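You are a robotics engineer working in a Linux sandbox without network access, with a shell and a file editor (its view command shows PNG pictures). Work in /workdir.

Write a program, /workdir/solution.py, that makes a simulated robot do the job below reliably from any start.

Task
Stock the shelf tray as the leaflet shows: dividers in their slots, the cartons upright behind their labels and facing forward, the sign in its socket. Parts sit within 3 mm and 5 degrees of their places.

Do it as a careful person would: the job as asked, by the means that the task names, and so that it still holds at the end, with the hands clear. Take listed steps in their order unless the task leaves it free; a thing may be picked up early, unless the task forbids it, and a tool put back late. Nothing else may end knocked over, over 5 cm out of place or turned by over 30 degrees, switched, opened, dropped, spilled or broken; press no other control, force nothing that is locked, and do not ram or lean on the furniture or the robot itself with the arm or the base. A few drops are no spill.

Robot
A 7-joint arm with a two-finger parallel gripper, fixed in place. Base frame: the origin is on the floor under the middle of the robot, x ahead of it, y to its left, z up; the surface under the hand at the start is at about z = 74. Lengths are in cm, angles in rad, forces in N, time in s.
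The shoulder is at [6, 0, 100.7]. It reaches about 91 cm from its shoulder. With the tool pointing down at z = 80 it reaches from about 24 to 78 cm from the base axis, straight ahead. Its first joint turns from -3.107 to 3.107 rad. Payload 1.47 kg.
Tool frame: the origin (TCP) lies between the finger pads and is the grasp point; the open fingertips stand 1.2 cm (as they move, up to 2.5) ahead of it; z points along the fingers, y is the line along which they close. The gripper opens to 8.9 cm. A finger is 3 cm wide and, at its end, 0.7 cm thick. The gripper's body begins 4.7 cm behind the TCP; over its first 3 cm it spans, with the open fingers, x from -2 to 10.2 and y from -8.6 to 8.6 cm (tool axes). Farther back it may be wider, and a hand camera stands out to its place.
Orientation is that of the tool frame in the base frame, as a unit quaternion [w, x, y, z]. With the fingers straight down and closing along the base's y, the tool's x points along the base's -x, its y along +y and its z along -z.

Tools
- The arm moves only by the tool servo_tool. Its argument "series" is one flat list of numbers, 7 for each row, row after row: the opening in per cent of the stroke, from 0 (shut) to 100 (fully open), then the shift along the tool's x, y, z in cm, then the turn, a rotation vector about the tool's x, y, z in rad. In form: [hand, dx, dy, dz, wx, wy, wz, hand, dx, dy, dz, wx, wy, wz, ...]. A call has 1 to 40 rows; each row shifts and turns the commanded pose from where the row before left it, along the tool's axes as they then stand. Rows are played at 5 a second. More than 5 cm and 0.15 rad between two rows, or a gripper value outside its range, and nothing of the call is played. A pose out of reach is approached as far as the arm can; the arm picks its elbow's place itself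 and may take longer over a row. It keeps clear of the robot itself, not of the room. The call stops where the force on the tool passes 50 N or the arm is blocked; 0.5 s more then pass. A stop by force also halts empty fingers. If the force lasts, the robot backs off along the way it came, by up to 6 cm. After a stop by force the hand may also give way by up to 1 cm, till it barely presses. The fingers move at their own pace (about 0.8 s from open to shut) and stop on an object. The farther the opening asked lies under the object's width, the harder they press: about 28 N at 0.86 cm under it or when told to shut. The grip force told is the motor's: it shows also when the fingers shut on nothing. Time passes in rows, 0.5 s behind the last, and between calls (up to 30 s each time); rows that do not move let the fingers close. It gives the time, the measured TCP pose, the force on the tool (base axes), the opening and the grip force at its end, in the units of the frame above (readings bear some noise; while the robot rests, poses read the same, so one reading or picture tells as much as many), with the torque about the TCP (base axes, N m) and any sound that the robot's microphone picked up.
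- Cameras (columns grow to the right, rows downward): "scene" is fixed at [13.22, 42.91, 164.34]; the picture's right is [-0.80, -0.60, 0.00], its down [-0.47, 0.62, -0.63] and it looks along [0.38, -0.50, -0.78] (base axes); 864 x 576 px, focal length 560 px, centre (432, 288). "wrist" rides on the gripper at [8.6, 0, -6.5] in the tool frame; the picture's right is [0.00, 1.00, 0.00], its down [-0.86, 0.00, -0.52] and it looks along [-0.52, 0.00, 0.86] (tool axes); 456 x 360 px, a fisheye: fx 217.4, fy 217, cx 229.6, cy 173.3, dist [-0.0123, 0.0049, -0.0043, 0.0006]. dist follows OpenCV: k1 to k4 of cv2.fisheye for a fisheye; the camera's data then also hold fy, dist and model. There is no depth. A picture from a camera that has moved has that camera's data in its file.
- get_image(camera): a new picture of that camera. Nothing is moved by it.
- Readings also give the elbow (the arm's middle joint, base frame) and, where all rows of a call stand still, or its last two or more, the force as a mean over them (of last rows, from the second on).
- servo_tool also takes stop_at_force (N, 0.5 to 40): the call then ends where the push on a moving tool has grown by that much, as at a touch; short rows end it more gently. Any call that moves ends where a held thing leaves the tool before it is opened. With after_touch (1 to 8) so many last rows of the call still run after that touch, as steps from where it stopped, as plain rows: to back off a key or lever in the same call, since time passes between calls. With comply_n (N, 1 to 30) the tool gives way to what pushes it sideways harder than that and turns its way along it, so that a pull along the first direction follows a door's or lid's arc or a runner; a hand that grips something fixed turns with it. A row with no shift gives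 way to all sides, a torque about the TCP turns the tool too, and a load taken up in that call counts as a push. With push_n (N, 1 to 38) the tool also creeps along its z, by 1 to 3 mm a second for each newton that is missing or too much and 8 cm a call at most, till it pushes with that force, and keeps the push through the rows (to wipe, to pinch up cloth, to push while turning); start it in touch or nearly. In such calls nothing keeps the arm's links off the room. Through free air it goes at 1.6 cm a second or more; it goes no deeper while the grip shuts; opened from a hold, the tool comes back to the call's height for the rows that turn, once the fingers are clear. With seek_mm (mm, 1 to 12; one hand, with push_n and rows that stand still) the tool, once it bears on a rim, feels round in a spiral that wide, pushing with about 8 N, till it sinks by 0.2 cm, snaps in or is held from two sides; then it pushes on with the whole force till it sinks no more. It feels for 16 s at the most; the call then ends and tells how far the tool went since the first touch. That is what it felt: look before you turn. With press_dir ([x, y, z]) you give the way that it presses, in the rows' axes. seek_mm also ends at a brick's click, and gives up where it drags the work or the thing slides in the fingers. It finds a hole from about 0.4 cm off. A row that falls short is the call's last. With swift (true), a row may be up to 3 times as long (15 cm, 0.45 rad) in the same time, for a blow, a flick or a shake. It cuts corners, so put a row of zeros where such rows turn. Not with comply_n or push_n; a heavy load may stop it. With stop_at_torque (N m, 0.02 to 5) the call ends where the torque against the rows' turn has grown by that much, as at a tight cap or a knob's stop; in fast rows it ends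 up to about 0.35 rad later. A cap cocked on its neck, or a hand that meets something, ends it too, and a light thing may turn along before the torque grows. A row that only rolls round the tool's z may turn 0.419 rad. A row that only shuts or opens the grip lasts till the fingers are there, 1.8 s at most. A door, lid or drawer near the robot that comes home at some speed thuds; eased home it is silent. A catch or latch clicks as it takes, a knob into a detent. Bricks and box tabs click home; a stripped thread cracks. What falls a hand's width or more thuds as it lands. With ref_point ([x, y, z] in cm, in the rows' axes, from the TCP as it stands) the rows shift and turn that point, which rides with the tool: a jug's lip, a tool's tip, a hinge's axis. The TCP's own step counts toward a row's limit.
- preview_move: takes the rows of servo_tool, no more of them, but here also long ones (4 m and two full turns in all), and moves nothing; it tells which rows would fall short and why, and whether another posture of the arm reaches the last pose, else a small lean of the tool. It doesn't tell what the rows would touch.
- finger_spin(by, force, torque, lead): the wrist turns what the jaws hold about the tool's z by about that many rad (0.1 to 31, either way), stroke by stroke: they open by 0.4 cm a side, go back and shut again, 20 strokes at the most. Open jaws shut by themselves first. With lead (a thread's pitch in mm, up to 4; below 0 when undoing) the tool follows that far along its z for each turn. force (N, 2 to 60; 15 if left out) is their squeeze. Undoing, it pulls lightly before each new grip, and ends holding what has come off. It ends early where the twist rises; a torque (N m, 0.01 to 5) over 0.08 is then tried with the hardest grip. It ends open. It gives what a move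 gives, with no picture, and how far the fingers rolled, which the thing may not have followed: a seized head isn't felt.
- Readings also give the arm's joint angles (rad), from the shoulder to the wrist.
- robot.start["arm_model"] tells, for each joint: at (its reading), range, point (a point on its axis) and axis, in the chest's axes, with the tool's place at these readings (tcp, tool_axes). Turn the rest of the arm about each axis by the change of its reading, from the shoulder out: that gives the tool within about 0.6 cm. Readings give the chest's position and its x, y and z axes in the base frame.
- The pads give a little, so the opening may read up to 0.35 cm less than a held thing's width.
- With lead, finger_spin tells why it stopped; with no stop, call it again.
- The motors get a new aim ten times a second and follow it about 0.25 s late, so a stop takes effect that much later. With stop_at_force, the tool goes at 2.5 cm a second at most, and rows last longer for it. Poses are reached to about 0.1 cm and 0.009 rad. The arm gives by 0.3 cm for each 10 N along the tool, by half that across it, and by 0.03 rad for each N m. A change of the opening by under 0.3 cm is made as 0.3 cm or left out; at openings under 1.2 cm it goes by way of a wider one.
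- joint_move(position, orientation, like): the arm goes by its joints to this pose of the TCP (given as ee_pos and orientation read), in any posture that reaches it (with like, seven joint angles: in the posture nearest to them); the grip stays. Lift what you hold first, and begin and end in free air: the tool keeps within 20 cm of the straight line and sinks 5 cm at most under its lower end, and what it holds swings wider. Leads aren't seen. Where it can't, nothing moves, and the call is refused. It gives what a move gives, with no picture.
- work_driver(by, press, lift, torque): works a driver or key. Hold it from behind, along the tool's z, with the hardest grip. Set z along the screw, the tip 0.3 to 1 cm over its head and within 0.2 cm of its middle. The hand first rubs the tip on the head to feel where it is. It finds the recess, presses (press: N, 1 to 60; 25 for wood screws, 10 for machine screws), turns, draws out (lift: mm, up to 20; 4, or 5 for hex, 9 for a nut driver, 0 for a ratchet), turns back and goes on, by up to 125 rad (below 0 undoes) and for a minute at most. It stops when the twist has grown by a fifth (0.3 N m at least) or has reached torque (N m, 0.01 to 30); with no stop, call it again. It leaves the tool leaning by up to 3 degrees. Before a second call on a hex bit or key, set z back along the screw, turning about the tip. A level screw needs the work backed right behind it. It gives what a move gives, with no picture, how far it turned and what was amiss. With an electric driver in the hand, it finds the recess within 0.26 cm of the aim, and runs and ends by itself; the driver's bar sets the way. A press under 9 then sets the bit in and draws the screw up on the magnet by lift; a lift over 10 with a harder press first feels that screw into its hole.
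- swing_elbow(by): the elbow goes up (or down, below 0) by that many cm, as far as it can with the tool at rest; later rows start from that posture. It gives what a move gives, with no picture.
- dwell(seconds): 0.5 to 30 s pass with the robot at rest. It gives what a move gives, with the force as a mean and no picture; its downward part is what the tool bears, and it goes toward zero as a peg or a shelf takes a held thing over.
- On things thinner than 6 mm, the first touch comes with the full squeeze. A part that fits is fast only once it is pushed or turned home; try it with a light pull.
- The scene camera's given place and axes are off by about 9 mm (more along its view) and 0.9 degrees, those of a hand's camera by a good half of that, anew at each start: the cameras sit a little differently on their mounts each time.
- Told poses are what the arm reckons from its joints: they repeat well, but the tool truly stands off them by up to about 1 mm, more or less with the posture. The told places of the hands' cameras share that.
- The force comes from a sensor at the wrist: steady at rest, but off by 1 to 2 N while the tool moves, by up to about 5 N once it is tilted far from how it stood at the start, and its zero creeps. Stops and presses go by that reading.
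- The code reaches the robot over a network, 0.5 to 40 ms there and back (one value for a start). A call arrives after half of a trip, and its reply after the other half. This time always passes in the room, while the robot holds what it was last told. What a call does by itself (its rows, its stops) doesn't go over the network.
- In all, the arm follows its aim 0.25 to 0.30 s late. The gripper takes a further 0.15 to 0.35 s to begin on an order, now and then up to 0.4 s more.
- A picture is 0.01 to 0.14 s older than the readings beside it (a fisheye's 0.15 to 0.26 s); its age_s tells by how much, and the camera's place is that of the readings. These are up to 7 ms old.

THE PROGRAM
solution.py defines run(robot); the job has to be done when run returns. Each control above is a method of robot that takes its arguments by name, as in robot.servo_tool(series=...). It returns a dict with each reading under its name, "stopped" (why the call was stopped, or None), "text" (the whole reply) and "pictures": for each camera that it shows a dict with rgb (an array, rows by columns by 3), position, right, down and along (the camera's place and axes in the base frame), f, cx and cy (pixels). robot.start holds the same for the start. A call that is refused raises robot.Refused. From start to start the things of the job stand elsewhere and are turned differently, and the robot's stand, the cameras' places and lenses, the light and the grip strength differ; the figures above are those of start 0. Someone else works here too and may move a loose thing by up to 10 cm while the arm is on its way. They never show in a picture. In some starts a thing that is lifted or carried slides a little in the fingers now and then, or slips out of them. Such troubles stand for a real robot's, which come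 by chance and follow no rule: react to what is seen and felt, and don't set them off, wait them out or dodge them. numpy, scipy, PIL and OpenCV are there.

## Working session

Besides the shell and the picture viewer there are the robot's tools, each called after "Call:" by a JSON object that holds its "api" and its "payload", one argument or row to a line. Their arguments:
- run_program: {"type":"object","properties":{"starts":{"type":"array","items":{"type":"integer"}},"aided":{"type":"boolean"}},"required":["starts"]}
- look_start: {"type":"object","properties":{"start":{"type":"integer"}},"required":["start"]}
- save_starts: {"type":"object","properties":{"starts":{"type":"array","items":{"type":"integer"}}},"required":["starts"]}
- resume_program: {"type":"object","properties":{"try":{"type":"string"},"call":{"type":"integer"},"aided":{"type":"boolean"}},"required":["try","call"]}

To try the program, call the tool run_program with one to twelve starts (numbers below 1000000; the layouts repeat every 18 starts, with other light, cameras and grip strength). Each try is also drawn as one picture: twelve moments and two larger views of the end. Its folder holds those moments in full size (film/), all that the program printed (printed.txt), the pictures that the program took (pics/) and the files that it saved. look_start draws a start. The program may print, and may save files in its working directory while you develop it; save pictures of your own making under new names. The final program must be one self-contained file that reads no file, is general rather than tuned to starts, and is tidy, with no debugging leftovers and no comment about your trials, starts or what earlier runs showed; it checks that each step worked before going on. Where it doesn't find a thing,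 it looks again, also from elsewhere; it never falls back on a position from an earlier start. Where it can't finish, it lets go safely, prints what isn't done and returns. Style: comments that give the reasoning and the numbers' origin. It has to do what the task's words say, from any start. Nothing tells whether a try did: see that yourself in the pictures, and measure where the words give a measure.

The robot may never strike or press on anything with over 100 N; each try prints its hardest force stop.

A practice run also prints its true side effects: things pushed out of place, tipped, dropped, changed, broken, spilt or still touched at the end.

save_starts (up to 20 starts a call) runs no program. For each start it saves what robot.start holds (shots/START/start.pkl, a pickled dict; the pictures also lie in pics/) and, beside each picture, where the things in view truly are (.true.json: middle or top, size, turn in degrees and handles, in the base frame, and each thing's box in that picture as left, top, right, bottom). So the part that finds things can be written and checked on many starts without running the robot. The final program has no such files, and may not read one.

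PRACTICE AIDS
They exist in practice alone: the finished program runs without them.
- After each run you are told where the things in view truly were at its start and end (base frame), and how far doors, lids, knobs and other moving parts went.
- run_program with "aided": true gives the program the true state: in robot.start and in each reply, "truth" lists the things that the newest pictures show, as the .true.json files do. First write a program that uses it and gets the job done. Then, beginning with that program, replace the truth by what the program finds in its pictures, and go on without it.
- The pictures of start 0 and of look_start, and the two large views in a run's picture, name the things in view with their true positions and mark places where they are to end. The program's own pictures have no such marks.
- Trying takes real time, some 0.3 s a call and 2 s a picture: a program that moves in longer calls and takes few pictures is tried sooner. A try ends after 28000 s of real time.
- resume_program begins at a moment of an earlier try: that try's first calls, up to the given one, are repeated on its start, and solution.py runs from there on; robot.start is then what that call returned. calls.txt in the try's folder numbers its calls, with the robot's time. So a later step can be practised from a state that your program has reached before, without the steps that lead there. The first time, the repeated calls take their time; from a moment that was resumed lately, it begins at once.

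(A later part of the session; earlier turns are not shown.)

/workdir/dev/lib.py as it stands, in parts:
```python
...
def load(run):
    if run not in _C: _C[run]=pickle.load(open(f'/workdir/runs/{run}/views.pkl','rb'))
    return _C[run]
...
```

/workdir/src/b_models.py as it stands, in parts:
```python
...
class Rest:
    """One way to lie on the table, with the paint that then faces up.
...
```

```bash
cd /workdir && cat src/f_plan.py src/g_job.py dev/debug.py build.sh sum.sh lg.sh
```

```text
# ---------------------------------------------------------------- planning

Grasp = namedtuple("Grasp", "T width cost")  # T: the tool in the thing's frame
Move = namedtuple("Move", "cost thing grasp opening goal")
RELEASE = 0.5  # extra opening for letting go; two rows of cartons are only 1.75 apart


@functools.lru_cache(None)
def grasps(kind):
    """All ways to take a thing, with the pads 1.4 cm past the point of the pinch."""
    found = []
    for (frame, width, cost), yaw, tilt in itertools.product(kind.pinches, (0, np.pi), range(-180, 180, 12)):
        T = frame @ hand_pose(0, 0, 0, yaw, tilt * DEG) @ pose(z=1.4 - fingertip(width))
        if gap(carry_boxes(T, hand_boxes(width + RELEASE)), kind.boxes) > 0.2:
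            found.append(Grasp(T, width, cost))
    return found


class Planner:
    """Chooses how to take a thing and where to put it, so that the hand touches nothing else."""

    def __init__(self, scene):
        self.scene, self.arm = scene, scene.arm
        self.area = None

    def room(self, T, opening, obstacles):
        """The hand's least clearance on its way straight down to T."""
        return gap(swept(hand_boxes(opening), [raised(T, h) for h in (0, 3, 6, 10)]), obstacles, 1.0)

    def reaches(self, T, obstacles):
        """Both T and the carrying height over it must be in reach."""
        return all(self.arm.is_free(raised(T, h), join(), obstacles, 0) for h in (0, 14))

    def best_move(self, thing, goals, without=()):
        """The best way to bring a thing to one of the goals, or None."""
        obstacles = join(self.scene.boxes(thing, *without), GROUND)
        loose = join(*(t.boxes for t in self.scene.parts if t is not thing and t not in without))
        goals = [G for G in goals if gap(carry_boxes(G, thing.kind.boxes), loose) > -0.05]
        options = []
        for grasp, goal in itertools.product(grasps(thing.kind), goals):
            leans = np.array([lean(T @ grasp.T) for T in (thing.T, goal)])
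            if leans.max() < 62 * DEG:
                options.append((grasp.cost + (leans ** 2).sum() * 2, grasp, goal))
        best = None
        for cost, grasp, goal in sorted(options, key=lambda option: option[0]):
            if best and cost >= best.cost:
                break
            pick, put = thing.T @ grasp.T, goal @ grasp.T
            room = self.room(put, grasp.width + RELEASE, obstacles)
            if room < 0.15:
                continue
            # Open as wide as leaves the fingers as much room outside as inside.
            slack, outside = max(((s, self.room(pick, grasp.width + 2 * s, obstacles))
                                  for s in (1.1, 0.75, 0.5, 0.35, 0.23)), key=min)
            cost += 3 * (1 - min(slack, outside)) + 2 * max(0, 0.6 - room)
            # The camera sees best from the far side, and the wrist is then far from its limit.
            cost += 0.2 * (1 - np.cos(heading(put)))
            if outside >= 0.18 and (not best or cost < best.cost):
                if self.reaches(pick, obstacles) and self.reaches(put, obstacles):
                    best = Move(cost, thing, grasp, grasp.width + 2 * slack, goal)
        return best

    def free_spots(self, thing):
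        """Roomy spots within easy reach. The table is known to lie between the things found."""
        if self.area is None:
            feet = corners(self.scene.boxes(self.scene.leaflet)).reshape(-1, 3)
            self.area = ConvexHull(feet[feet[:, 2] < TABLE + 1, :2]).equations
        spots = level_grid(25, 75, -60, 60, TABLE, 2.5).reshape(-1, 3)
        spots = spots[(spots[:, :2] @ self.area[:, :2].T + self.area[:, 2]).max(1) < -2.5]
        obstacles, post = self.scene.boxes(thing), box(0, 0.1, 0, 0.1, 0, 15)
        ranked = []
        for spot in (pose(*s) for s in spots):
            room = gap(carry_boxes(spot, post), obstacles, 8)
            if room > 4.5 and 28 < self.arm.joints.bearing(spot)[1] < 62:
                ranked.append((0.04 * np.linalg.norm(spot[:2, 3] - thing.xy) - room, spot))
        chosen = []
        for _, spot in sorted(ranked, key=lambda r: r[0]):
            if all(apart(spot, other)[0] > 6 for other in chosen):
                chosen.append(spot)
        return chosen[:6]

    def park(self, thing, wanted=lambda parked: True):
        """A move to a free spot, upright, such that `wanted` holds of the thing standing there."""
        turns = sorted(range(-180, 180, 30), key=abs)
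        for spot, turn in itertools.product(self.free_spots(thing), turns):
            goal = spot @ pose(yaw=turn * DEG)
            if gap(carry_boxes(goal, thing.kind.boxes), self.scene.boxes(thing)) > 1.5:
                move = self.best_move(thing, [goal])
                if move and wanted(Thing(thing.kind, goal)):
                    return move
        return None

    def fits(self, hold, goal):
        """Can the held thing be set down at the goal as it sits in the fingers?"""
        T, obstacles = goal @ inv(hold.T), join(self.scene.boxes(hold.thing), GROUND)
        return self.room(T, hold.width + RELEASE, obstacles) >= 0 and self.arm.is_free(T, join(), obstacles, 0)

    def refuge(self, hold, first):
        """Where to set down a held thing that can't be brought to its goal, or None."""
        spot = pose(*hold.origin[:2, 3], TABLE)
        goals = [free @ pose(yaw=turn * DEG) @ inv(spot) @ raised(hold.origin, -FLOOR * self.scene.in_tray(spot))
                 for free in self.free_spots(hold.thing) for turn in (0, 45, -45, 90, -90, 180)]
        goals = [G for G in goals if gap(carry_boxes(G, hold.thing.kind.boxes), self.scene.boxes(hold.thing)) > 1.5]
        if first is not None and not self.scene.in_tray(first):
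            goals.insert(0, first)
        return next((G for G in goals if self.fits(hold, G)), None)

    def next_move(self, things, goals, movable):
        """Bring one of the things to a goal; failing that, make that possible."""
        moves = [m for m in (self.best_move(t, goals) for t in things) if m]
        if moves:
            return min(moves, key=lambda m: m.cost)
        for thing in things:  # turn it on a free spot, to take it anew
            move = self.park(thing, lambda parked, thing=thing: self.best_move(parked, goals, [thing]))
            if move:
                return move
        spots = [t.xy for t in things] + [G[:2, 3] for G in goals]
        for blocker in sorted((t for t in movable if t not in things),
                              key=lambda t: np.linalg.norm(spots - t.xy, axis=1).min())[:6]:
            if any(self.best_move(t, goals, [blocker]) for t in things):
                move = self.park(blocker, lambda parked: np.linalg.norm(spots - parked.xy, axis=1).min() > 12)
                if move:
                    return move
        return None


# --------------------------------------------------------------------- job

class Hold:
    """A thing between the fingers; `T` is its pose in the tool frame.

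    Thing and camera ride together, so the picture taken at the grip shows just how its
    edges must look as long as it does not slide.
    """

    def __init__(self, thing, width, T, view, others):
        self.thing, self.width, self.T, self.origin = thing, width, T, thing.T
        self.model = as_seen(thing.kind, view.tool @ T, view, others)

    def refit(self, view, others):
        def placer(shift, pitch):  # the pads leave it little play but along their faces
            scale = np.array([shift, 0.02, shift, 0.1 * DEG, pitch, 0.1 * DEG])
            return lambda x: view.tool @ screw(x * scale) @ self.T

        T, share = fit_edges(self.model, placer(0.3, 0.7 * DEG), 6, [view], others, (2.5, 1.5))
        if share < 0.8:
            starts = np.array([(x, 0, z, 0, pitch, 0) for x in np.arange(-2, 2.1, 0.4)
                               for z in np.arange(-1.2, 5.5, 0.4) for pitch in np.arange(-15, 16)])
            place = best_start(self.model, placer(0.5, 2 * DEG), starts, [view], others, 1.5)
            slid = fit_edges(self.model, place, 6, [view], others)
            if slid[1] > share + 0.12:
                T, share = slid
        if share > 0.4 and apart(T, view.tool @ self.T)[0] > 0.15:  # less is the fit's own noise
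            self.T = inv(view.tool) @ T
        self.thing.T = view.tool @ self.T
        return share


class Job:
    def __init__(self, robot):
        self.arm = Arm(robot)
        self.scene = Scene(self.arm)
        self.planner = Planner(self.scene)
        self.hold = None

    def goals(self, kind):
        return [self.scene.tray.T @ P for P in places(kind)]

    def review(self, thing, within):
        """Note whether a thing sits in one of its places; the task allows 3 mm and 5 degrees."""
        thing.home = None
        for number, goal in enumerate(self.goals(thing.kind)):
            for G in alike(thing.kind, goal):
                shift, turn = apart(thing.T, G)
                if shift < within and turn < 3.5 * DEG:
                    thing.home = number

    def open_places(self, kind):
        taken = {t.home for t in self.scene.parts if t.kind is kind}
        return [n for n in range(kind.count) if n not in taken]

    def is_holding(self):
        if self.hold and abs(self.arm.opening - self.hold.width) > 0.4:
            self.hold = None
        return self.hold is not None

    def take(self, move):
        """Look at the thing from just over it, go down, and grip; False if it needs a new plan."""
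        arm, scene, thing, width = self.arm, self.scene, move.thing, move.grasp.width
        planned, others = thing.T, scene.boxes(thing)
        if arm.tool[2, 3] > TABLE + 20 or move.opening < arm.asked:
            arm.grip(move.opening)
        arm.travel(raised(thing.T @ move.grasp.T, 6), scene.boxes())
        arm.grip(move.opening)
        view = scene.look()
        if not scene.confirm(thing, [view]):
            raise Trouble(f"the {thing.kind.name} is not where it was")
        scene.check_round(view, thing.xy, thing)
        shift, turn = apart(planned, thing.T)
        if shift > 0.4 or turn > 4 * DEG:
            return False
        pick = thing.T @ move.grasp.T
        arm.steer(raised(pick, 4), min(0.15, (move.opening - width) / 6))
        if arm.feel(pick) > 0.3:
            arm.rise(5)
            raise Trouble(f"the fingers met something on their way to the {thing.kind.name}")
        arm.grip(width - 0.9)  # from 0.86 under the width on they press with full force
        # The pads centre it and turn it square to themselves.
        held = screw(unscrew(inv(arm.tool) @ pick) * (1, 0, 1, 0, 1, 0)) @ inv(move.grasp.T)
        view, thing.T = scene.look(), arm.tool @ held
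        seen, share = fit_edges(thing.kind, on_table(thing), 3, [view], others)
        if abs(arm.opening - width) > 0.4 or share < 0.45 or apart(seen, thing.T)[0] > 0.4:
            arm.grip(move.opening)
            arm.rise(6)
            raise Trouble(f"the {thing.kind.name} is not in the fingers as planned")
        self.hold = Hold(thing, width, held, view, others)
        return True

    def lower(self, goal):
        """Go down in two legs, with a look before each; did the thing come to the floor?"""
        arm, scene, hold = self.arm, self.scene, self.hold
        thing = hold.thing
        # The second look is from just over where it gets tight: the socket's rim, the tray's
        # walls, or for a carton the floor. The last leg aims past the floor and may meet the
        # slots' chamfers, which take a firmer push.
        tight = {SIGN: 2.3, DIVIDER: 3.1}.get(thing.kind, 0.6)
        for height, within, force, short in ((tight, 0.1, 5, 0.3), (-0.3, 0.05, 11, 0.8)):
            view = scene.look()
            if not self.is_holding():
                raise Trouble(f"the {thing.kind.name} slipped out")
            hold.refit(view, scene.boxes(thing))
            scene.check_tray(view)
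            if not self.planner.fits(hold, goal):
                raise Trouble(f"the {thing.kind.name} has slid too far in the fingers")
            target = goal @ inv(hold.T)
            arm.steer(raised(target, max(thing.T[2, 3] - goal[2, 3], height, 0.3)), within, hold.T[:3, 3])
            if arm.feel(raised(target, height), force) > short:
                return False
        return True

    def put(self, goal):
        """Carry the held thing over the goal, set it down and look how it stands."""
        arm, scene, hold = self.arm, self.scene, self.hold
        thing = hold.thing
        obstacles = scene.boxes(thing)
        # Until it is looked at again it may hang up to 2.5 cm lower.
        hover = next(raised(goal, h) for h in np.arange(5.0, 40)
                     if gap(carry_boxes(raised(goal, h), thing.kind.boxes), obstacles) >= 2.5)
        arm.travel(hover @ inv(hold.T), obstacles, carry_boxes(hold.T, thing.kind.boxes), 2.4)
        for _ in range(3):
            if self.lower(goal):
                break
            arm.rise(1.5)
        else:
            raise Trouble(f"the {thing.kind.name} does not go down to its place")
        thing.set_at(goal)
        self.review(thing, 0.01)
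        self.let_go()
        if not scene.confirm(thing, [scene.look()]):
            raise Trouble(f"the {thing.kind.name} does not stand where it was put")
        self.review(thing, 0.22)

    def let_go(self):
        self.arm.grip(max(self.hold.width + RELEASE, 1.6))  # under 1.2 the fingers would open wider first
        self.hold = None
        self.arm.rise(7)

    def free_hand(self):
        """After a trouble, set down what is still held: where it came from, or on a free spot."""
        for attempt in range(2):
            if self.is_holding():
                goal = self.planner.refuge(self.hold, self.hold.origin if attempt == 0 else None)
                try:
                    if goal is not None:
                        self.put(goal)
                except Trouble as trouble:
                    print(trouble)
        if self.is_holding():  # at least it is not dropped
            self.arm.feel(raised(self.arm.aim, TABLE - self.arm.aim[2, 3]))
            self.let_go()

    def step(self, kind):
        """Make the next move toward having this kind of part in its places."""
        loose, numbers = [t for t in self.scene.parts if t.home is None], self.open_places(kind)
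        things = [t for t in loose if t.kind is kind]
        if not things:
            raise Trouble(f"one {kind.name} was not found")
        if kind in CARTONS and len(numbers) > 1:
            numbers = [n for n in numbers if n < 2]
        goals = [self.goals(kind)[n] for n in numbers]
        move = self.planner.next_move(things, [A for G in goals for A in alike(kind, G)], loose)
        if move is None:
            raise Trouble(f"no way was found to place the {kind.name}")
        if self.take(move):
            self.put(move.goal)

    def do(self):
        """Work in the leaflet's order. After any trouble, the table is looked over anew."""
        troubles, known = dict.fromkeys(PARTS, 0), False
        for _ in range(70):  # 18 moves if all goes well
            kind = next((k for k in PARTS if self.open_places(k) and troubles[k] < 5), None)
            try:
                if not known:
                    self.scene.survey()
                    known = True
                    for thing in self.scene.parts:
                        self.review(thing, 0.27)
                elif kind:
                    self.step(kind)
                else:
                    for thing in self.scene.inspect():
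                        self.review(thing, 0.27)
                    if all(troubles[k] >= 5 or not self.open_places(k) for k in PARTS):
                        return
            except Trouble as trouble:
                print(trouble)
                known = False
                troubles[kind or SIGN] += 1
                self.free_hand()
                if sum(troubles.values()) > 12:
                    return


def run(robot):
    job = Job(robot)
    job.do()
    for kind in PARTS:
        if job.open_places(kind):
            print(f"Not done: {len(job.open_places(kind))} x {kind.name} not in place.")


# ======== development logging (never in the final file) ========
import pickle, time, traceback
np.set_printoptions(precision=2, suppress=True, linewidth=170)
_LOG = open('log.txt', 'w'); _VIEWS = []; _S = {}
def L(*a):
    print(f"[{_S.get('n',0)} t={_S.get('t',0):.0f} cpu={time.process_time():.0f}]", *a, file=_LOG, flush=True)
def _p(T): return f"({T[0,3]:.2f},{T[1,3]:.2f},{T[2,3]:.2f} y{heading(T)/DEG:.1f} l{min(lean(T),np.pi-lean(T))/DEG:.1f})"
class _Robot:
    def __init__(s, r): s.r = r; s.start = r.start; s.Refused = r.Refused
    def __getattr__(s, name):
        f = getattr(s.r, name)
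        def g(**k):
            r = f(**k); _S['n'] = _S.get('n', 0) + 1; _S['t'] = r.get('t') or _S.get('t', 0)
            if r.get('truth'): _S['truth'] = r['truth']
            if name != 'get_image': _S['last'] = r
            if name == 'swing_elbow': L('   swing', r['ee_pos'], np.array(r['joint angles']), r['stopped'])
            if name == 'servo_tool':
                L('   servo', len(k['series']) // 7, 'F' if 'stop_at_force' in k else '', r['ee_pos'], 'f', r['ft_force'], 'g', r['grip_width'], r['grip_force'], 'q', np.array(r['joint angles']), r['stopped'] or '', 'SOUND' + r['text'].split('sound')[1][:60] if 'sound' in r['text'] else '')
            return r
        return g
def _wrap(cls, name, before=None, after=None):
    f = getattr(cls, name)
    def g(*a, **k):
        if before: before(*a, **k)
        r = f(*a, **k)
        if after: after(r, *a, **k)
        return r
    setattr(cls, name, g)
def _state(sc): return [(t.kind.name, t.T.copy(), t.kind.rests.index(t.rest)) for t in (sc.tray, sc.leaflet, *sc.parts) if t]
def _look(v, sc):
    _VIEWS.append(dict(pic=v.picture, tool=v.tool, opening=sc.arm.opening, mount=sc.mount.copy(), state=_state(sc), truth=_S.get('truth'), n=_S['n'])); _S['truth'] = None
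    L('  view', len(_VIEWS) - 1)
def _err(t):
    tr = _VIEWS[-1]['truth'] or []
    c = apply(t.T, (0, 0, t.kind.size[2] / 2))
    e = [(*(c - q['centre']), wrap(heading(t.T) - (q['yaw'] + 90) * DEG) / DEG) for q in tr if t.kind.name in q['name'] and np.linalg.norm(c - q['centre']) < 3]
    return 'err' + str(np.array(e[0])) if e else ''
_wrap(Scene, 'look', after=_look)
_wrap(Scene, 'survey', after=lambda r, s: L('SURVEY', 'tray', _p(s.tray.T), 'mount', s.mount[:3], s.mount[3:] / DEG, 'missing', [k.name for k in PARTS if s.missing(k)], '\n', *[f'{t.kind.name[:5]}{t.kind.rests.index(t.rest)}{_p(t.T)}' for t in s.parts]))
_wrap(Scene, 'score', after=lambda r, s, t, v: L('  score', t.kind.name[:5], t.kind.rests.index(t.rest), f'{r[0]:.2f} {r[1]:.2f}', _p(t.T), _err(t) if len(v) == 1 else '') if len(v) == 1 or (t in s.parts and r[0] < .6) or (t not in s.parts and r[0] * r[1] > .3) else 0)
_wrap(Scene, 'check_tray', after=lambda r, s, v: 0)
_wrap(Job, 'take', before=lambda j, m: L('MOVE', m.thing.kind.name, _p(m.thing.T), '->', _p(inv(j.scene.tray.T) @ m.goal), f'cost {m.cost:.2f} open {m.opening:.1f} grasp', _p(m.grasp.T)))
_wrap(Job, 'lower', after=lambda r, j, g: L('  lower', r, (inv(g) @ j.arm.tool @ j.hold.T)[:3, 3]))
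_wrap(Job, 'put', after=lambda r, j, g: L('  placed', *[(t.home, (inv(g) @ t.T)[:2, 3]) for t in j.scene.parts if apart(t.T, g)[0] < 2]))
_wrap(Scene, 'inspect', after=lambda r, s: L('INSPECT', *[f'{t.kind.name[:3]}{(inv(s.tray.T @ places(t.kind)[t.home]) @ t.T)[:2, 3]}' for t in r]))
_fe = fit_edges
def fit_edges(kind, place, free, views, others, *a):
    r = _fe(kind, place, free, views, others, *a); _S.setdefault('fits', []).append((r, place(np.zeros(free)))); del _S['fits'][:-3]
    if kind is TRAY and len(views) == 1: L('  traycheck', f'{r[1]:.2f} {apart(r[0], place(np.zeros(free)))[0]:.2f}')
    return r
def _hinit(h, thing, width, T, view, others):
    (T1, s), T0 = _S['fits'][-1]; _VIEWS[-1]['held'] = (thing.kind.name, T); _VIEWS[-1]['ref'] = True
    L('  grip', f'{s:.2f}', unscrew(inv(T0) @ T1)[[0, 1, 5]] * (1, 1, 57), _err(thing))
_wrap(Hold, '__init__', before=_hinit)
_rf = Hold.refit
def _refit(h, view, others):
    _VIEWS[-1]['held'] = (h.thing.kind.name, h.T); T0 = h.T; _S['fits'] = []; r = _rf(h, view, others)
    ds = [(s, unscrew(inv(view.tool) @ T @ inv(T0)), apart(T, view.tool @ T0)[0]) for (T, s), _ in _S['fits']]
    L('  inhand', *[f'{s:.2f} {d[[0, 2, 4]] * (1, 1, 57)} {a:.2f} |' for s, d, a in ds], 'CHANGED' if h.T is not T0 else '', _err(h.thing)); return r
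Hold.refit = _refit
_ti = Trouble.__init__
def _tinit(s, m): L('TROUBLE', m); _ti(s, m)
Trouble.__init__ = _tinit
_run = run
def run(robot):
    try: _run(_Robot(robot))
    except Exception: L(traceback.format_exc()); print(traceback.format_exc()[-600:])
    finally:
        L('END'); pickle.dump(dict(views=_VIEWS, start={k: v for k, v in robot.start.items() if k != 'pictures'}), open('views.pkl', 'wb'))
#!/bin/bash
# ./build.sh [extra dev files...]  -> solution.py
cd /workdir; cat src/[a-y]_*.py "$@" > solution.py; python -m py_compile solution.py
#!/bin/bash
for r in /workdir/runs/$1*; do echo "== $(basename $r) moves $(grep -c MOVE $r/log.txt) $(tail -1 $r/log.txt)"; grep -E -e 'TROUBLE|SOUND|lower False|Error|left the' $r/log.txt | sed 's/ cpu=[0-9]*//' | cut -c1-200 | head -${2:-12}; done
#!/bin/bash
# lg.sh run from to [pattern to drop]
awk -v a=$2 -v b=$3 -F'[][ ]' '$2+0>=a && $2+0<=b' /workdir/runs/$1/log.txt | grep -v -E "${4:-XXXX}" | sed -e 's/ cpu=[0-9]*//' -e 's/ q \[.*\] / /' | cut -c1-${5:-150}
```

```bash
cd /workdir && cat dev/lines.py dev/lib.py dev/t36.py dev/t38.py; sed -n 1,40p dev/stray.py; ls runs; cat dev/mont.py
```

```text
from lib import *
from stray import survey_views, inside
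def grain(view, blur=1.0):
    if not hasattr(view,'g'):
        smooth = cv2.GaussianBlur(view.ratio, (0, 0), 1.0)
        gx, gy = (cv2.Sobel(smooth, -1, *d, scale=1 / 8) for d in ((1, 0), (0, 1)))
        xx, xy, yy = (gx * gx).sum(2), (gx * gy).sum(2), (gy * gy).sum(2)
        energy = xx + yy
        ridge = energy / (cv2.dilate(energy, np.ones((5, 5))) + 0.03 ** 2)
        view.g=cv2.GaussianBlur(np.dstack([xx - yy, 2 * xy]) / (energy + 1e-9)[..., None] * (ridge * view.usable)[..., None],(0,0),0.8)
    return view.g
def support(view, points, ways):
    uv = view.project(points); way = view.project(points + 0.01 * ways) - uv
    x, y = way[..., 0], way[..., 1]; g = sample(grain(view), uv)
    return (g[..., 0] * (y * y - x * x) - g[..., 1] * 2 * x * y) / (x * x + y * y + 1e-12)

def stray_lines(views, things, xy, radius=20):
    known = boxes_of(things); lines = []
    grid = level_grid(xy[0] - radius, xy[0] + radius, xy[1] - radius, xy[1] + radius, TABLE + 5, 0.12)
    along = np.linspace(0.05, 0.95, 12)[:, None]
    z1, z2 = np.mgrid[0.3:18:0.3, 0.3:18:0.3].reshape(2, -1)
    n0=0
    for view in sorted(views, key=lambda v: np.linalg.norm(v.eye[:2] - xy))[:4]:
        flat = sample(view.ratio.min(2), view.project(grid))
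        segs = cv2.createLineSegmentDetector().detect((flat * 130).clip(0, 255).astype(np.uint8))[0]
        explained = np.zeros(view.usable.shape, np.float32)
        for t in things:
            for u, v in view.edges_of(t.kind, t.T, boxes_of(things, t))[1].round().astype(int): cv2.circle(explained, (int(u), int(v)), 3, 1, -1)
        for ends in sample(grid.astype(np.float32), segs.reshape(-1, 2, 2)):
            pts = ends[0] + along * (ends[1] - ends[0])
            if np.linalg.norm(ends[1] - ends[0]) < 3.5 or not view.sees(pts).all() or sample(explained, view.project(pts)).mean() > 0.8: continue
            n0+=1
            a, b = (view.eye + (e - view.eye) * ((TABLE + z - view.eye[2]) / (e[2] - view.eye[2]))[:, None] for e, z in zip(ends, (z1, z2)))
            ok = np.linalg.norm(b - a, axis=1) < 17
            a, b = a[ok, None], b[ok, None]
            if not len(a): continue
            score = sum(support(v, a + along * (b - a), b - a).mean(1).clip(0) ** 2 for v in views if v is not view)
            k = score.argmax(); a, b = a[k, 0], b[k, 0]
            if inside(a + along * (b - a), known, 0.4).mean() < 0.5 and max(a[2], b[2]) > TABLE + 0.7:
                lines.append((score[k] * min(np.linalg.norm(b - a), 9), a, b))
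    print('segs',n0,len(lines))
    return sorted(lines, key=lambda l: -l[0])

def hang(kind, edges, line, views, others):
    """poses with a model edge on the line"""
    _, a, b = line; length = np.linalg.norm(b - a); w = (b - a) / length
    frame = lambda p, w: pose(*p, np.arctan2(w[1], w[0]), -np.arctan2(w[2], np.hypot(*w[:2])))
    out = []
    for p, q in np.array(edges, float):
        spare = np.linalg.norm(q - p) - length
        if spare < -1.0: continue
        slides = np.arange(-abs(spare) / 2 - 0.5, abs(spare) / 2 + 0.6, 0.3)
        for roll in np.arange(0, 360, 8) * DEG:
            T = frame((a + b) / 2, w) @ pose(roll=roll) @ inv(frame((p + q) / 2, q - p))
            if corners(carry_boxes(T, kind.boxes))[..., 2].min() < TABLE - 1 - abs(w[2])*slides[-1]: continue
            score = np.zeros(len(slides))
            for v in views:
                index = v.edges_of(kind, T, others)[0]
                score += (support(v, apply(T, kind.points[index]) + slides[:, None, None] * w, kind.ways[index] @ T[:3, :3].T) - 0.15).sum(1)
            out.append((score.max(), pose(*(slides[score.argmax()] * w)) @ T))
    return sorted(out, key=lambda o: -o[0])[:2]
def free(kind,T):
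    c=pose(z=kind.size[2]/2); return lambda x: T@c@screw(x*(1,1,1,.15,.15,.15))@inv(c)
def find(kind,views,things,xy):
    t0=time.time(); lines=stray_lines(views,things,np.array(xy)); t1=time.time()
    w,h=kind.size[0]/2,kind.size[2]
    edges=[((w,w,0),(w,w,h)),((w,-w,0),(w,w,0))] if kind in CARTONS else [((-8.2,.6,0),(8.2,.6,0)),((8.2,.6,0),(-8.2,.6,0)),((-6.2,.6,6),(6.2,.6,6)),((6.2,.6,6),(-6.2,.6,6))] if kind is DIVIDER else [((0,-5,16.5),(0,5,16.5)),((0,-5,12.1),(0,5,12.1)),((0,0,2),(0,0,12.1)),((0,0,12.1),(0,0,2))]
    res=[]
    for line in lines[:6]:
        mid=Thing(kind,pose(*(line[1]+line[2])/2)); vs=near_views(mid,views,6)
        others=boxes_of([t for t in things if np.linalg.norm(t.T[:2,3]-mid.T[:2,3])<28])
        for s,T in hang(kind,edges,line,vs,others):
            T2,share=fit_edges(kind,free(kind,T),6,vs,others)
            res.append((share,s,line[0],gap(carry_boxes(T2,kind.boxes),others),apply(T2,(0,0,h/2)),T2[:3,2],T2))
    print(f'times {t1-t0:.0f} {time.time()-t1:.0f}')
    return sorted(res,key=lambda r:-r[0])
if __name__=='__main__':
    for run,n,xy,K in (('011_start15',812,(54,14),CARTONS[1]),('011_start15',812,(68,-36),COUGH),('011_start14',400,(47,6),CARTONS[0]),('011_start12',985,(60,5),SIGN),('010_start7',160,(51,14),DIVIDER)):
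        vs=survey_views(run,n); th=vs[-1].things
        if '15' in run: th=[t for t in th if not(t.kind is COUGH and t.T[2,3]<74.3 and t.T[1,3]<-40 and t.T[0,3]>65)]
        print(run)
        for r in find(K,vs,th,xy)[:4]: print('  ',np.array(r[:4]),r[4],r[5])
import sys,pickle,glob,time,json
sys.path.insert(0,'/workdir/dev')
from mont import *
exec(''.join(open(f).read() for f in sorted(glob.glob('/workdir/src/[a-y]_*.py'))))
np.set_printoptions(precision=2,suppress=True,linewidth=170)
def toolT(ee):
    T=np.eye(4); q=ee[1]; T[:3,:3]=Rotation.from_quat([*q[1:],q[0]]).as_matrix(); T[:3,3]=ee[0]; return T
def oldviews(run):
    L=[p for p in pickle.load(open(f'/workdir/runs/{run}/log.pkl','rb')) if p['cam']=='wrist']
    T={}
    for p in L:
        for t in p.get('truth') or []: T[tuple(t['centre'])]=t
    return [View(p,toolT(p['ee']),p['grip'],np.zeros(6)) for p in L],list(T.values())
def draw(v,things,k=2,hand=False):
    im=cv2.resize(v.picture['rgb'],None,fx=k,fy=k,interpolation=cv2.INTER_CUBIC)
    for t in things:
        _,uv,_=v.edges_of(t.kind,t.T,boxes_of(things,t))
        for u,w in ((uv+.5)*k-.5).round().astype(int): cv2.circle(im,(int(u),int(w)),1,(255,0,0),-1)
    if hand:
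        for a,b in box_edges(v.hand):
            uv=((v.project(np.linspace(a,b,12))+.5)*k-.5).round().astype(np.int32); cv2.polylines(im,[uv],False,(0,255,0),1)
    return im
KINDS={k.name:k for k in (TRAY,LEAFLET)+PARTS}
_C={}
def load(run):
    if run not in _C: _C[run]=pickle.load(open(f'/workdir/runs/{run}/views.pkl','rb'))
    return _C[run]
def getview(run,i):
    d=load(run)['views'][i]; v=View(d['pic'],d['tool'],d['opening'],d['mount']); v.d=d
    v.things=[Thing(KINDS[n],T.copy(),KINDS[n].rests[r]) for n,T,r in d['state']]; return v
def show(items,cols=3,k=1,overlay=False,fn='/workdir/pics/a.png'):
    ims=[]
    for run,i in items:
        v=getview(run,i); ims.append(draw(v,v.things if overlay else [],k)[:int(310*k)])
    save(fn,mont(ims,cols,1,[f'{r[-7:]} {i}' for r,i in items]))
from lib import *
class A(Arm):
    def __init__(s,start): s.joints=Joints(start)
def scene_at(run,n):
    d=load(run); i=max(i for i,v in enumerate(d['views']) if v['n']<=n); v=getview(run,i)
    sc=Scene(A(d['start'])); sc.tray,sc.leaflet,*sc.parts=v.things; sc.mount=v.d['mount']; return sc,i
if __name__=='__main__':
  import re
  for run in ('011_start13','011_start14'):
    n=[int(l[1:].split()[0]) for l in open(f'runs/{run}/log.txt') if 'no way' in l][0]
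    sc,i=scene_at(run,n); pl=Planner(sc); print(run,n)
    for t in sc.parts:
        if 'aller' in t.kind.name or 'cough' in t.kind.name: print(t.kind.name,(inv(sc.tray.T)@t.T)[:3,3],round(heading(t.T)/DEG,1))
    t=[t for t in sc.parts if 'aller' in t.kind.name and t.T[2,3]<74.3][0]; G=sc.tray.T@places(t.kind)[2]
    obs=join(sc.boxes(t),GROUND)
    for g in grasps(t.kind):
        if lean(g.T)<.1 and abs(np.sin(hand_yaw(g.T)))<.1: print(g.T[:3,3],round(hand_yaw(g.T)/DEG),round(pl.room(t.T@g.T,g.width+1,obs),2),round(pl.room(G@g.T,g.width+.5,obs),2),pl.reaches(t.T@g.T,obs),pl.reaches(G@g.T,obs))
from lib import *
import lib
for run in sorted(x.split('/')[-1] for x in glob.glob('/workdir/runs/01[01]*')):
    views=[getview(run,i) for i in range(10)]; ref=getview(run,18)
    for v in views: v.remount(np.zeros(6))
    t=candidates(TRAY,TRAY.rests[0],views,4)[0]; near=near_views(t,views,7)
    m,s=calibrate(t,near,join(),np.zeros(6)); d=m-ref.d['mount'] if run!='011_start16' else m-getview(run,40).d['mount']
    out=f'{run[-7:]} {d[:3]} {d[3:]/DEG} {s:.2f}'
    if run[:3]=='011':
        n=len(load(run)['views']); vs=[getview(run,i) for i in range(n-5,n)]; tr=vs[-1].things[0]
        T,s=fit_edges(TRAY,on_table(tr),3,vs,boxes_of(vs[-1].things,tr)); out+=f' full tray {unscrew(inv(tr.T)@T)[[0,1,5]]*(1,1,57)} {s:.2f}'
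    print(out); lib._C.clear()
from lib import *
def grain(view):
    smooth = cv2.GaussianBlur(view.ratio, (0, 0), 1.0)
    gx, gy = (cv2.Sobel(smooth, -1, *d, scale=1 / 8) for d in ((1, 0), (0, 1)))
    xx, xy, yy = (gx * gx).sum(2), (gx * gy).sum(2), (gy * gy).sum(2)
    energy = xx + yy
    ridge = energy / (cv2.dilate(energy, np.ones((5, 5))) + 0.04 ** 2)
    return np.dstack([xx - yy, 2 * xy]) / (energy + 1e-9)[..., None] * (ridge * view.usable)[..., None]

def inside(points, boxes, grow):
    return (abs((points[None] - boxes[:, None, 0]) @ boxes[:, 1:4].transpose(0, 2, 1)) < boxes[:, None, 4] + grow).all(2).any(0)

def stray_edges(views, known, xy, radius=16, step=0.25):
    fields = [grain(v) for v in views]
    marks = [(np.linalg.norm(f, axis=2) > 0.3).astype(np.float32) for f in fields]
    found = []
    for z in np.arange(TABLE + 0.7, TABLE + 19, step):
        points = level_grid(xy[0] - radius, xy[0] + radius, xy[1] - radius, xy[1] + radius, z, step).reshape(-1, 3)
        hits = sum(sample(m, v.project(points), cv2.INTER_NEAREST) for m, v in zip(marks, views))
        points = points[hits >= 4]
        points = points[~inside(points, known, 0.5)]
        normals, strong, seen = [], [], []
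        for view, field in zip(views, fields):
            uv = view.project(points)
            f = sample(field, uv, cv2.INTER_NEAREST)
            angle = np.arctan2(f[:, 1], f[:, 0]) / 2
            slopes = view.project(points[:, None] + 0.01 * np.eye(3)) - uv[:, None]
            n = (slopes * np.c_[np.cos(angle), np.sin(angle)][:, None]).sum(2)
            seen.append(view.sees(points, known))
            normals.append(n / np.linalg.norm(n, axis=1, keepdims=True) * (seen[-1] & (np.linalg.norm(f, axis=1) > 0.3))[:, None])
        normals, seen = np.stack(normals, 1), np.sum(seen, 0)
        for within in (0.3, 0.1):
            spread, axes = np.linalg.eigh(normals.transpose(0, 2, 1) @ normals)
            normals = normals * (abs(normals @ axes[:, :, :1]) < within)
        agree = (normals ** 2).sum((1, 2))
        ok = (agree > 3.5) & (agree > 0.55 * seen) & (spread[:, 1] > 0.2)
        found.append(np.c_[points[ok], axes[ok, :, 0], agree[ok]])
    return np.concatenate(found)

def plot(P,things,xy,r=16,k=9):
002_start15
003_start15
004_start5
005_start5
006_start0
006_start1
006_start2
006_start3
007_start0
008_start0
009_start1
009_start2
009_start3
009_start5
010_start10
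010_start4
010_start6
010_start7
010_start8
010_start9
011_start11
011_start12
011_start13
011_start14
011_start15
011_start16
011_start17
import sys,cv2,numpy as np
def mont(ims,cols,scale=1.0,labels=None):
    ims=[cv2.resize(i,None,fx=scale,fy=scale,interpolation=cv2.INTER_CUBIC if scale>1 else cv2.INTER_AREA) if scale!=1 else i for i in ims]
    h=max(i.shape[0] for i in ims); w=max(i.shape[1] for i in ims)
    rows=(len(ims)+cols-1)//cols
    M=np.zeros((rows*h,cols*w,3),np.uint8)
    for k,i in enumerate(ims):
        if i.ndim==2: i=np.dstack([i]*3)
        M[k//cols*h:k//cols*h+i.shape[0],k%cols*w:k%cols*w+i.shape[1]]=i
        if labels is not None: cv2.putText(M,str(labels[k]),(k%cols*w+3,k//cols*h+14),0,0.5,(255,255,0),1)
    return M
def save(fn,rgb): cv2.imwrite(fn,np.clip(rgb,0,255).astype(np.uint8)[...,::-1])
```

```bash
cd /workdir && cp -r src src_v011
python dev/t36.py; grep -h "F \[" runs/011_start1[1367]/log.txt | grep -E "touch|force" | sed -e 's/ cpu=[0-9]*//' -e 's/ q \[.*\] / /' | cut -c1-170 | head -12; python - <<'E'
import pickle,numpy as np
d=pickle.load(open('/workdir/runs/011_start11/views.pkl','rb'))
print(d['start']['arm_model']['range'], d['start'].keys())
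E
```

```text
011_start13 830
allergy syrup carton [ 5.15 -9.65  0.6 ] -0.4
allergy syrup carton [-4.98 -9.6   0.6 ] -0.0
allergy syrup carton [  2.49 -33.65   0.  ] -22.3
cough syrup carton [-4.84 -3.11  0.6 ] -1.4
cough syrup carton [ 4.96 -3.25  0.6 ] -1.0
cough syrup carton [-0.03 -3.39  0.6 ] 1.0
[0.   0.   9.92] 0 1.0 0.08 True True
[-0.   -0.    9.92] 180 1.0 0.08 False False
[ 0.    0.   10.62] 0 1.0 0.08 True True
[-0.   -0.   10.62] 180 1.0 0.08 False False
[ 0.    0.   11.52] 0 1.0 0.37 True True
[-0.   -0.   11.52] 180 1.0 0.37 False False
011_start14 751
allergy syrup carton [ 4.94 -9.63  0.6 ] 0.6
allergy syrup carton [-4.98 -9.6   0.6 ] 0.1
allergy syrup carton [ 9.46 22.2   0.  ] -3.8
cough syrup carton [-4.8  -3.18  0.6 ] 0.2
cough syrup carton [-0.03 -3.35  0.6 ] 0.1
cough syrup carton [ 4.81 -3.29  0.6 ] 0.3
[0.   0.   9.92] 0 1.0 0.14 True True
[-0.   -0.    9.92] 180 1.0 0.14 False True
[ 0.    0.   10.62] 0 1.0 0.14 True True
[-0.   -0.   10.62] 180 1.0 0.14 False True
[ 0.    0.   11.52] 0 1.0 0.37 True True
[-0.   -0.   11.52] 180 1.0 0.37 False True
[116 t=205]    servo 18 F [55.95, -6.39, 82.37] f [0.4, -0.5, 0.4] g 1.19 23.9 stopped in row 10: the force on the tool changed by as much as was asked; the commanded pos
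[126 t=214]    servo 18 F [55.89, -6.38, 82.03] f [0.0, -0.7, -0.2] g 1.19 24.5 stopped in row 10: the force on the tool changed by as much as was asked; the commanded po
[137 t=224]    servo 18 F [56.04, -6.34, 82.1] f [0.2, -0.7, -0.3] g 1.19 23.9 stopped in row 9: the force on the tool changed by as much as was asked; the commanded pose
[453 t=728]    servo 5 F [50.93, 3.29, 85.15] f [0.0, -0.4, 1.0] g 4.38 21.4 stopped in row 5: the force on the tool changed by as much as was asked; the commanded pose n
[182 t=334]    servo 38 F [56.4, 9.69, 87.63] f [0.1, 0.5, 0.9] g 4.48 24.4 stopped in row 33: the force on the tool changed by as much as was asked; the commanded pose n
[188 t=341]    servo 17 F [56.28, 9.66, 87.6] f [0.1, 0.2, 1.0] g 4.48 23.6 stopped in row 11: the force on the tool changed by as much as was asked; the commanded pose n
[193 t=346]    servo 17 F [56.23, 9.63, 87.56] f [-0.5, 0.3, 0.8] g 4.48 24.1 stopped in row 10: the force on the tool changed by as much as was asked; the commanded pose
[260 t=460]    servo 38 F [56.24, 9.68, 87.53] f [0.5, 0.7, 0.7] g 4.48 22.7 stopped in row 35: the force on the tool changed by as much as was asked; the commanded pose 
[265 t=465]    servo 16 F [56.32, 9.75, 87.58] f [0.0, 0.5, 0.8] g 4.48 22.9 stopped in row 10: the force on the tool changed by as much as was asked; the commanded pose 
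[270 t=471]    servo 16 F [56.34, 9.65, 87.61] f [-0.4, 0.5, 0.6] g 4.48 22.8 stopped in row 10: the force on the tool changed by as much as was asked; the commanded pose
[335 t=580]    servo 39 F [56.24, 9.67, 87.4] f [-0.1, 0.7, 0.5] g 4.52 23.2 stopped in row 32: the force on the tool changed by as much as was asked; the commanded pose 
[340 t=586]    servo 16 F [56.09, 9.74, 87.4] f [0.4, 0.9, 0.1] g 4.52 23.0 stopped in row 10: the force on the tool changed by as much as was asked; the commanded pose n
[[-3.05433, 3.05433], [-2.02458, 2.05949], [-3.05433, 3.05433], [-0.05236, 3.15905], [-3.05433, 3.05433], [-1.65806, 3.10669], [-3.05433, 3.05433]] dict_keys(['stopped', 'text', 't', 'ee_pos', 'orientation', 'ft_force', 'ft_torque', 'grip_width', 'grip_force', 'joint angles', 'elbow', 'chest position', 'chest axes', 'truth', 'arm_model'])
```

```bash
cd /workdir && ls src src_v011 && diff -rq src src_v011
```

```text
src:
a_geometry.py
b_models.py
c_vision.py
d_arm.py
e_scene.py
f_plan.py
g_job.py

src_v011:
a_geometry.py
b_models.py
c_vision.py
d_arm.py
e_scene.py
f_plan.py
g_job.py
```

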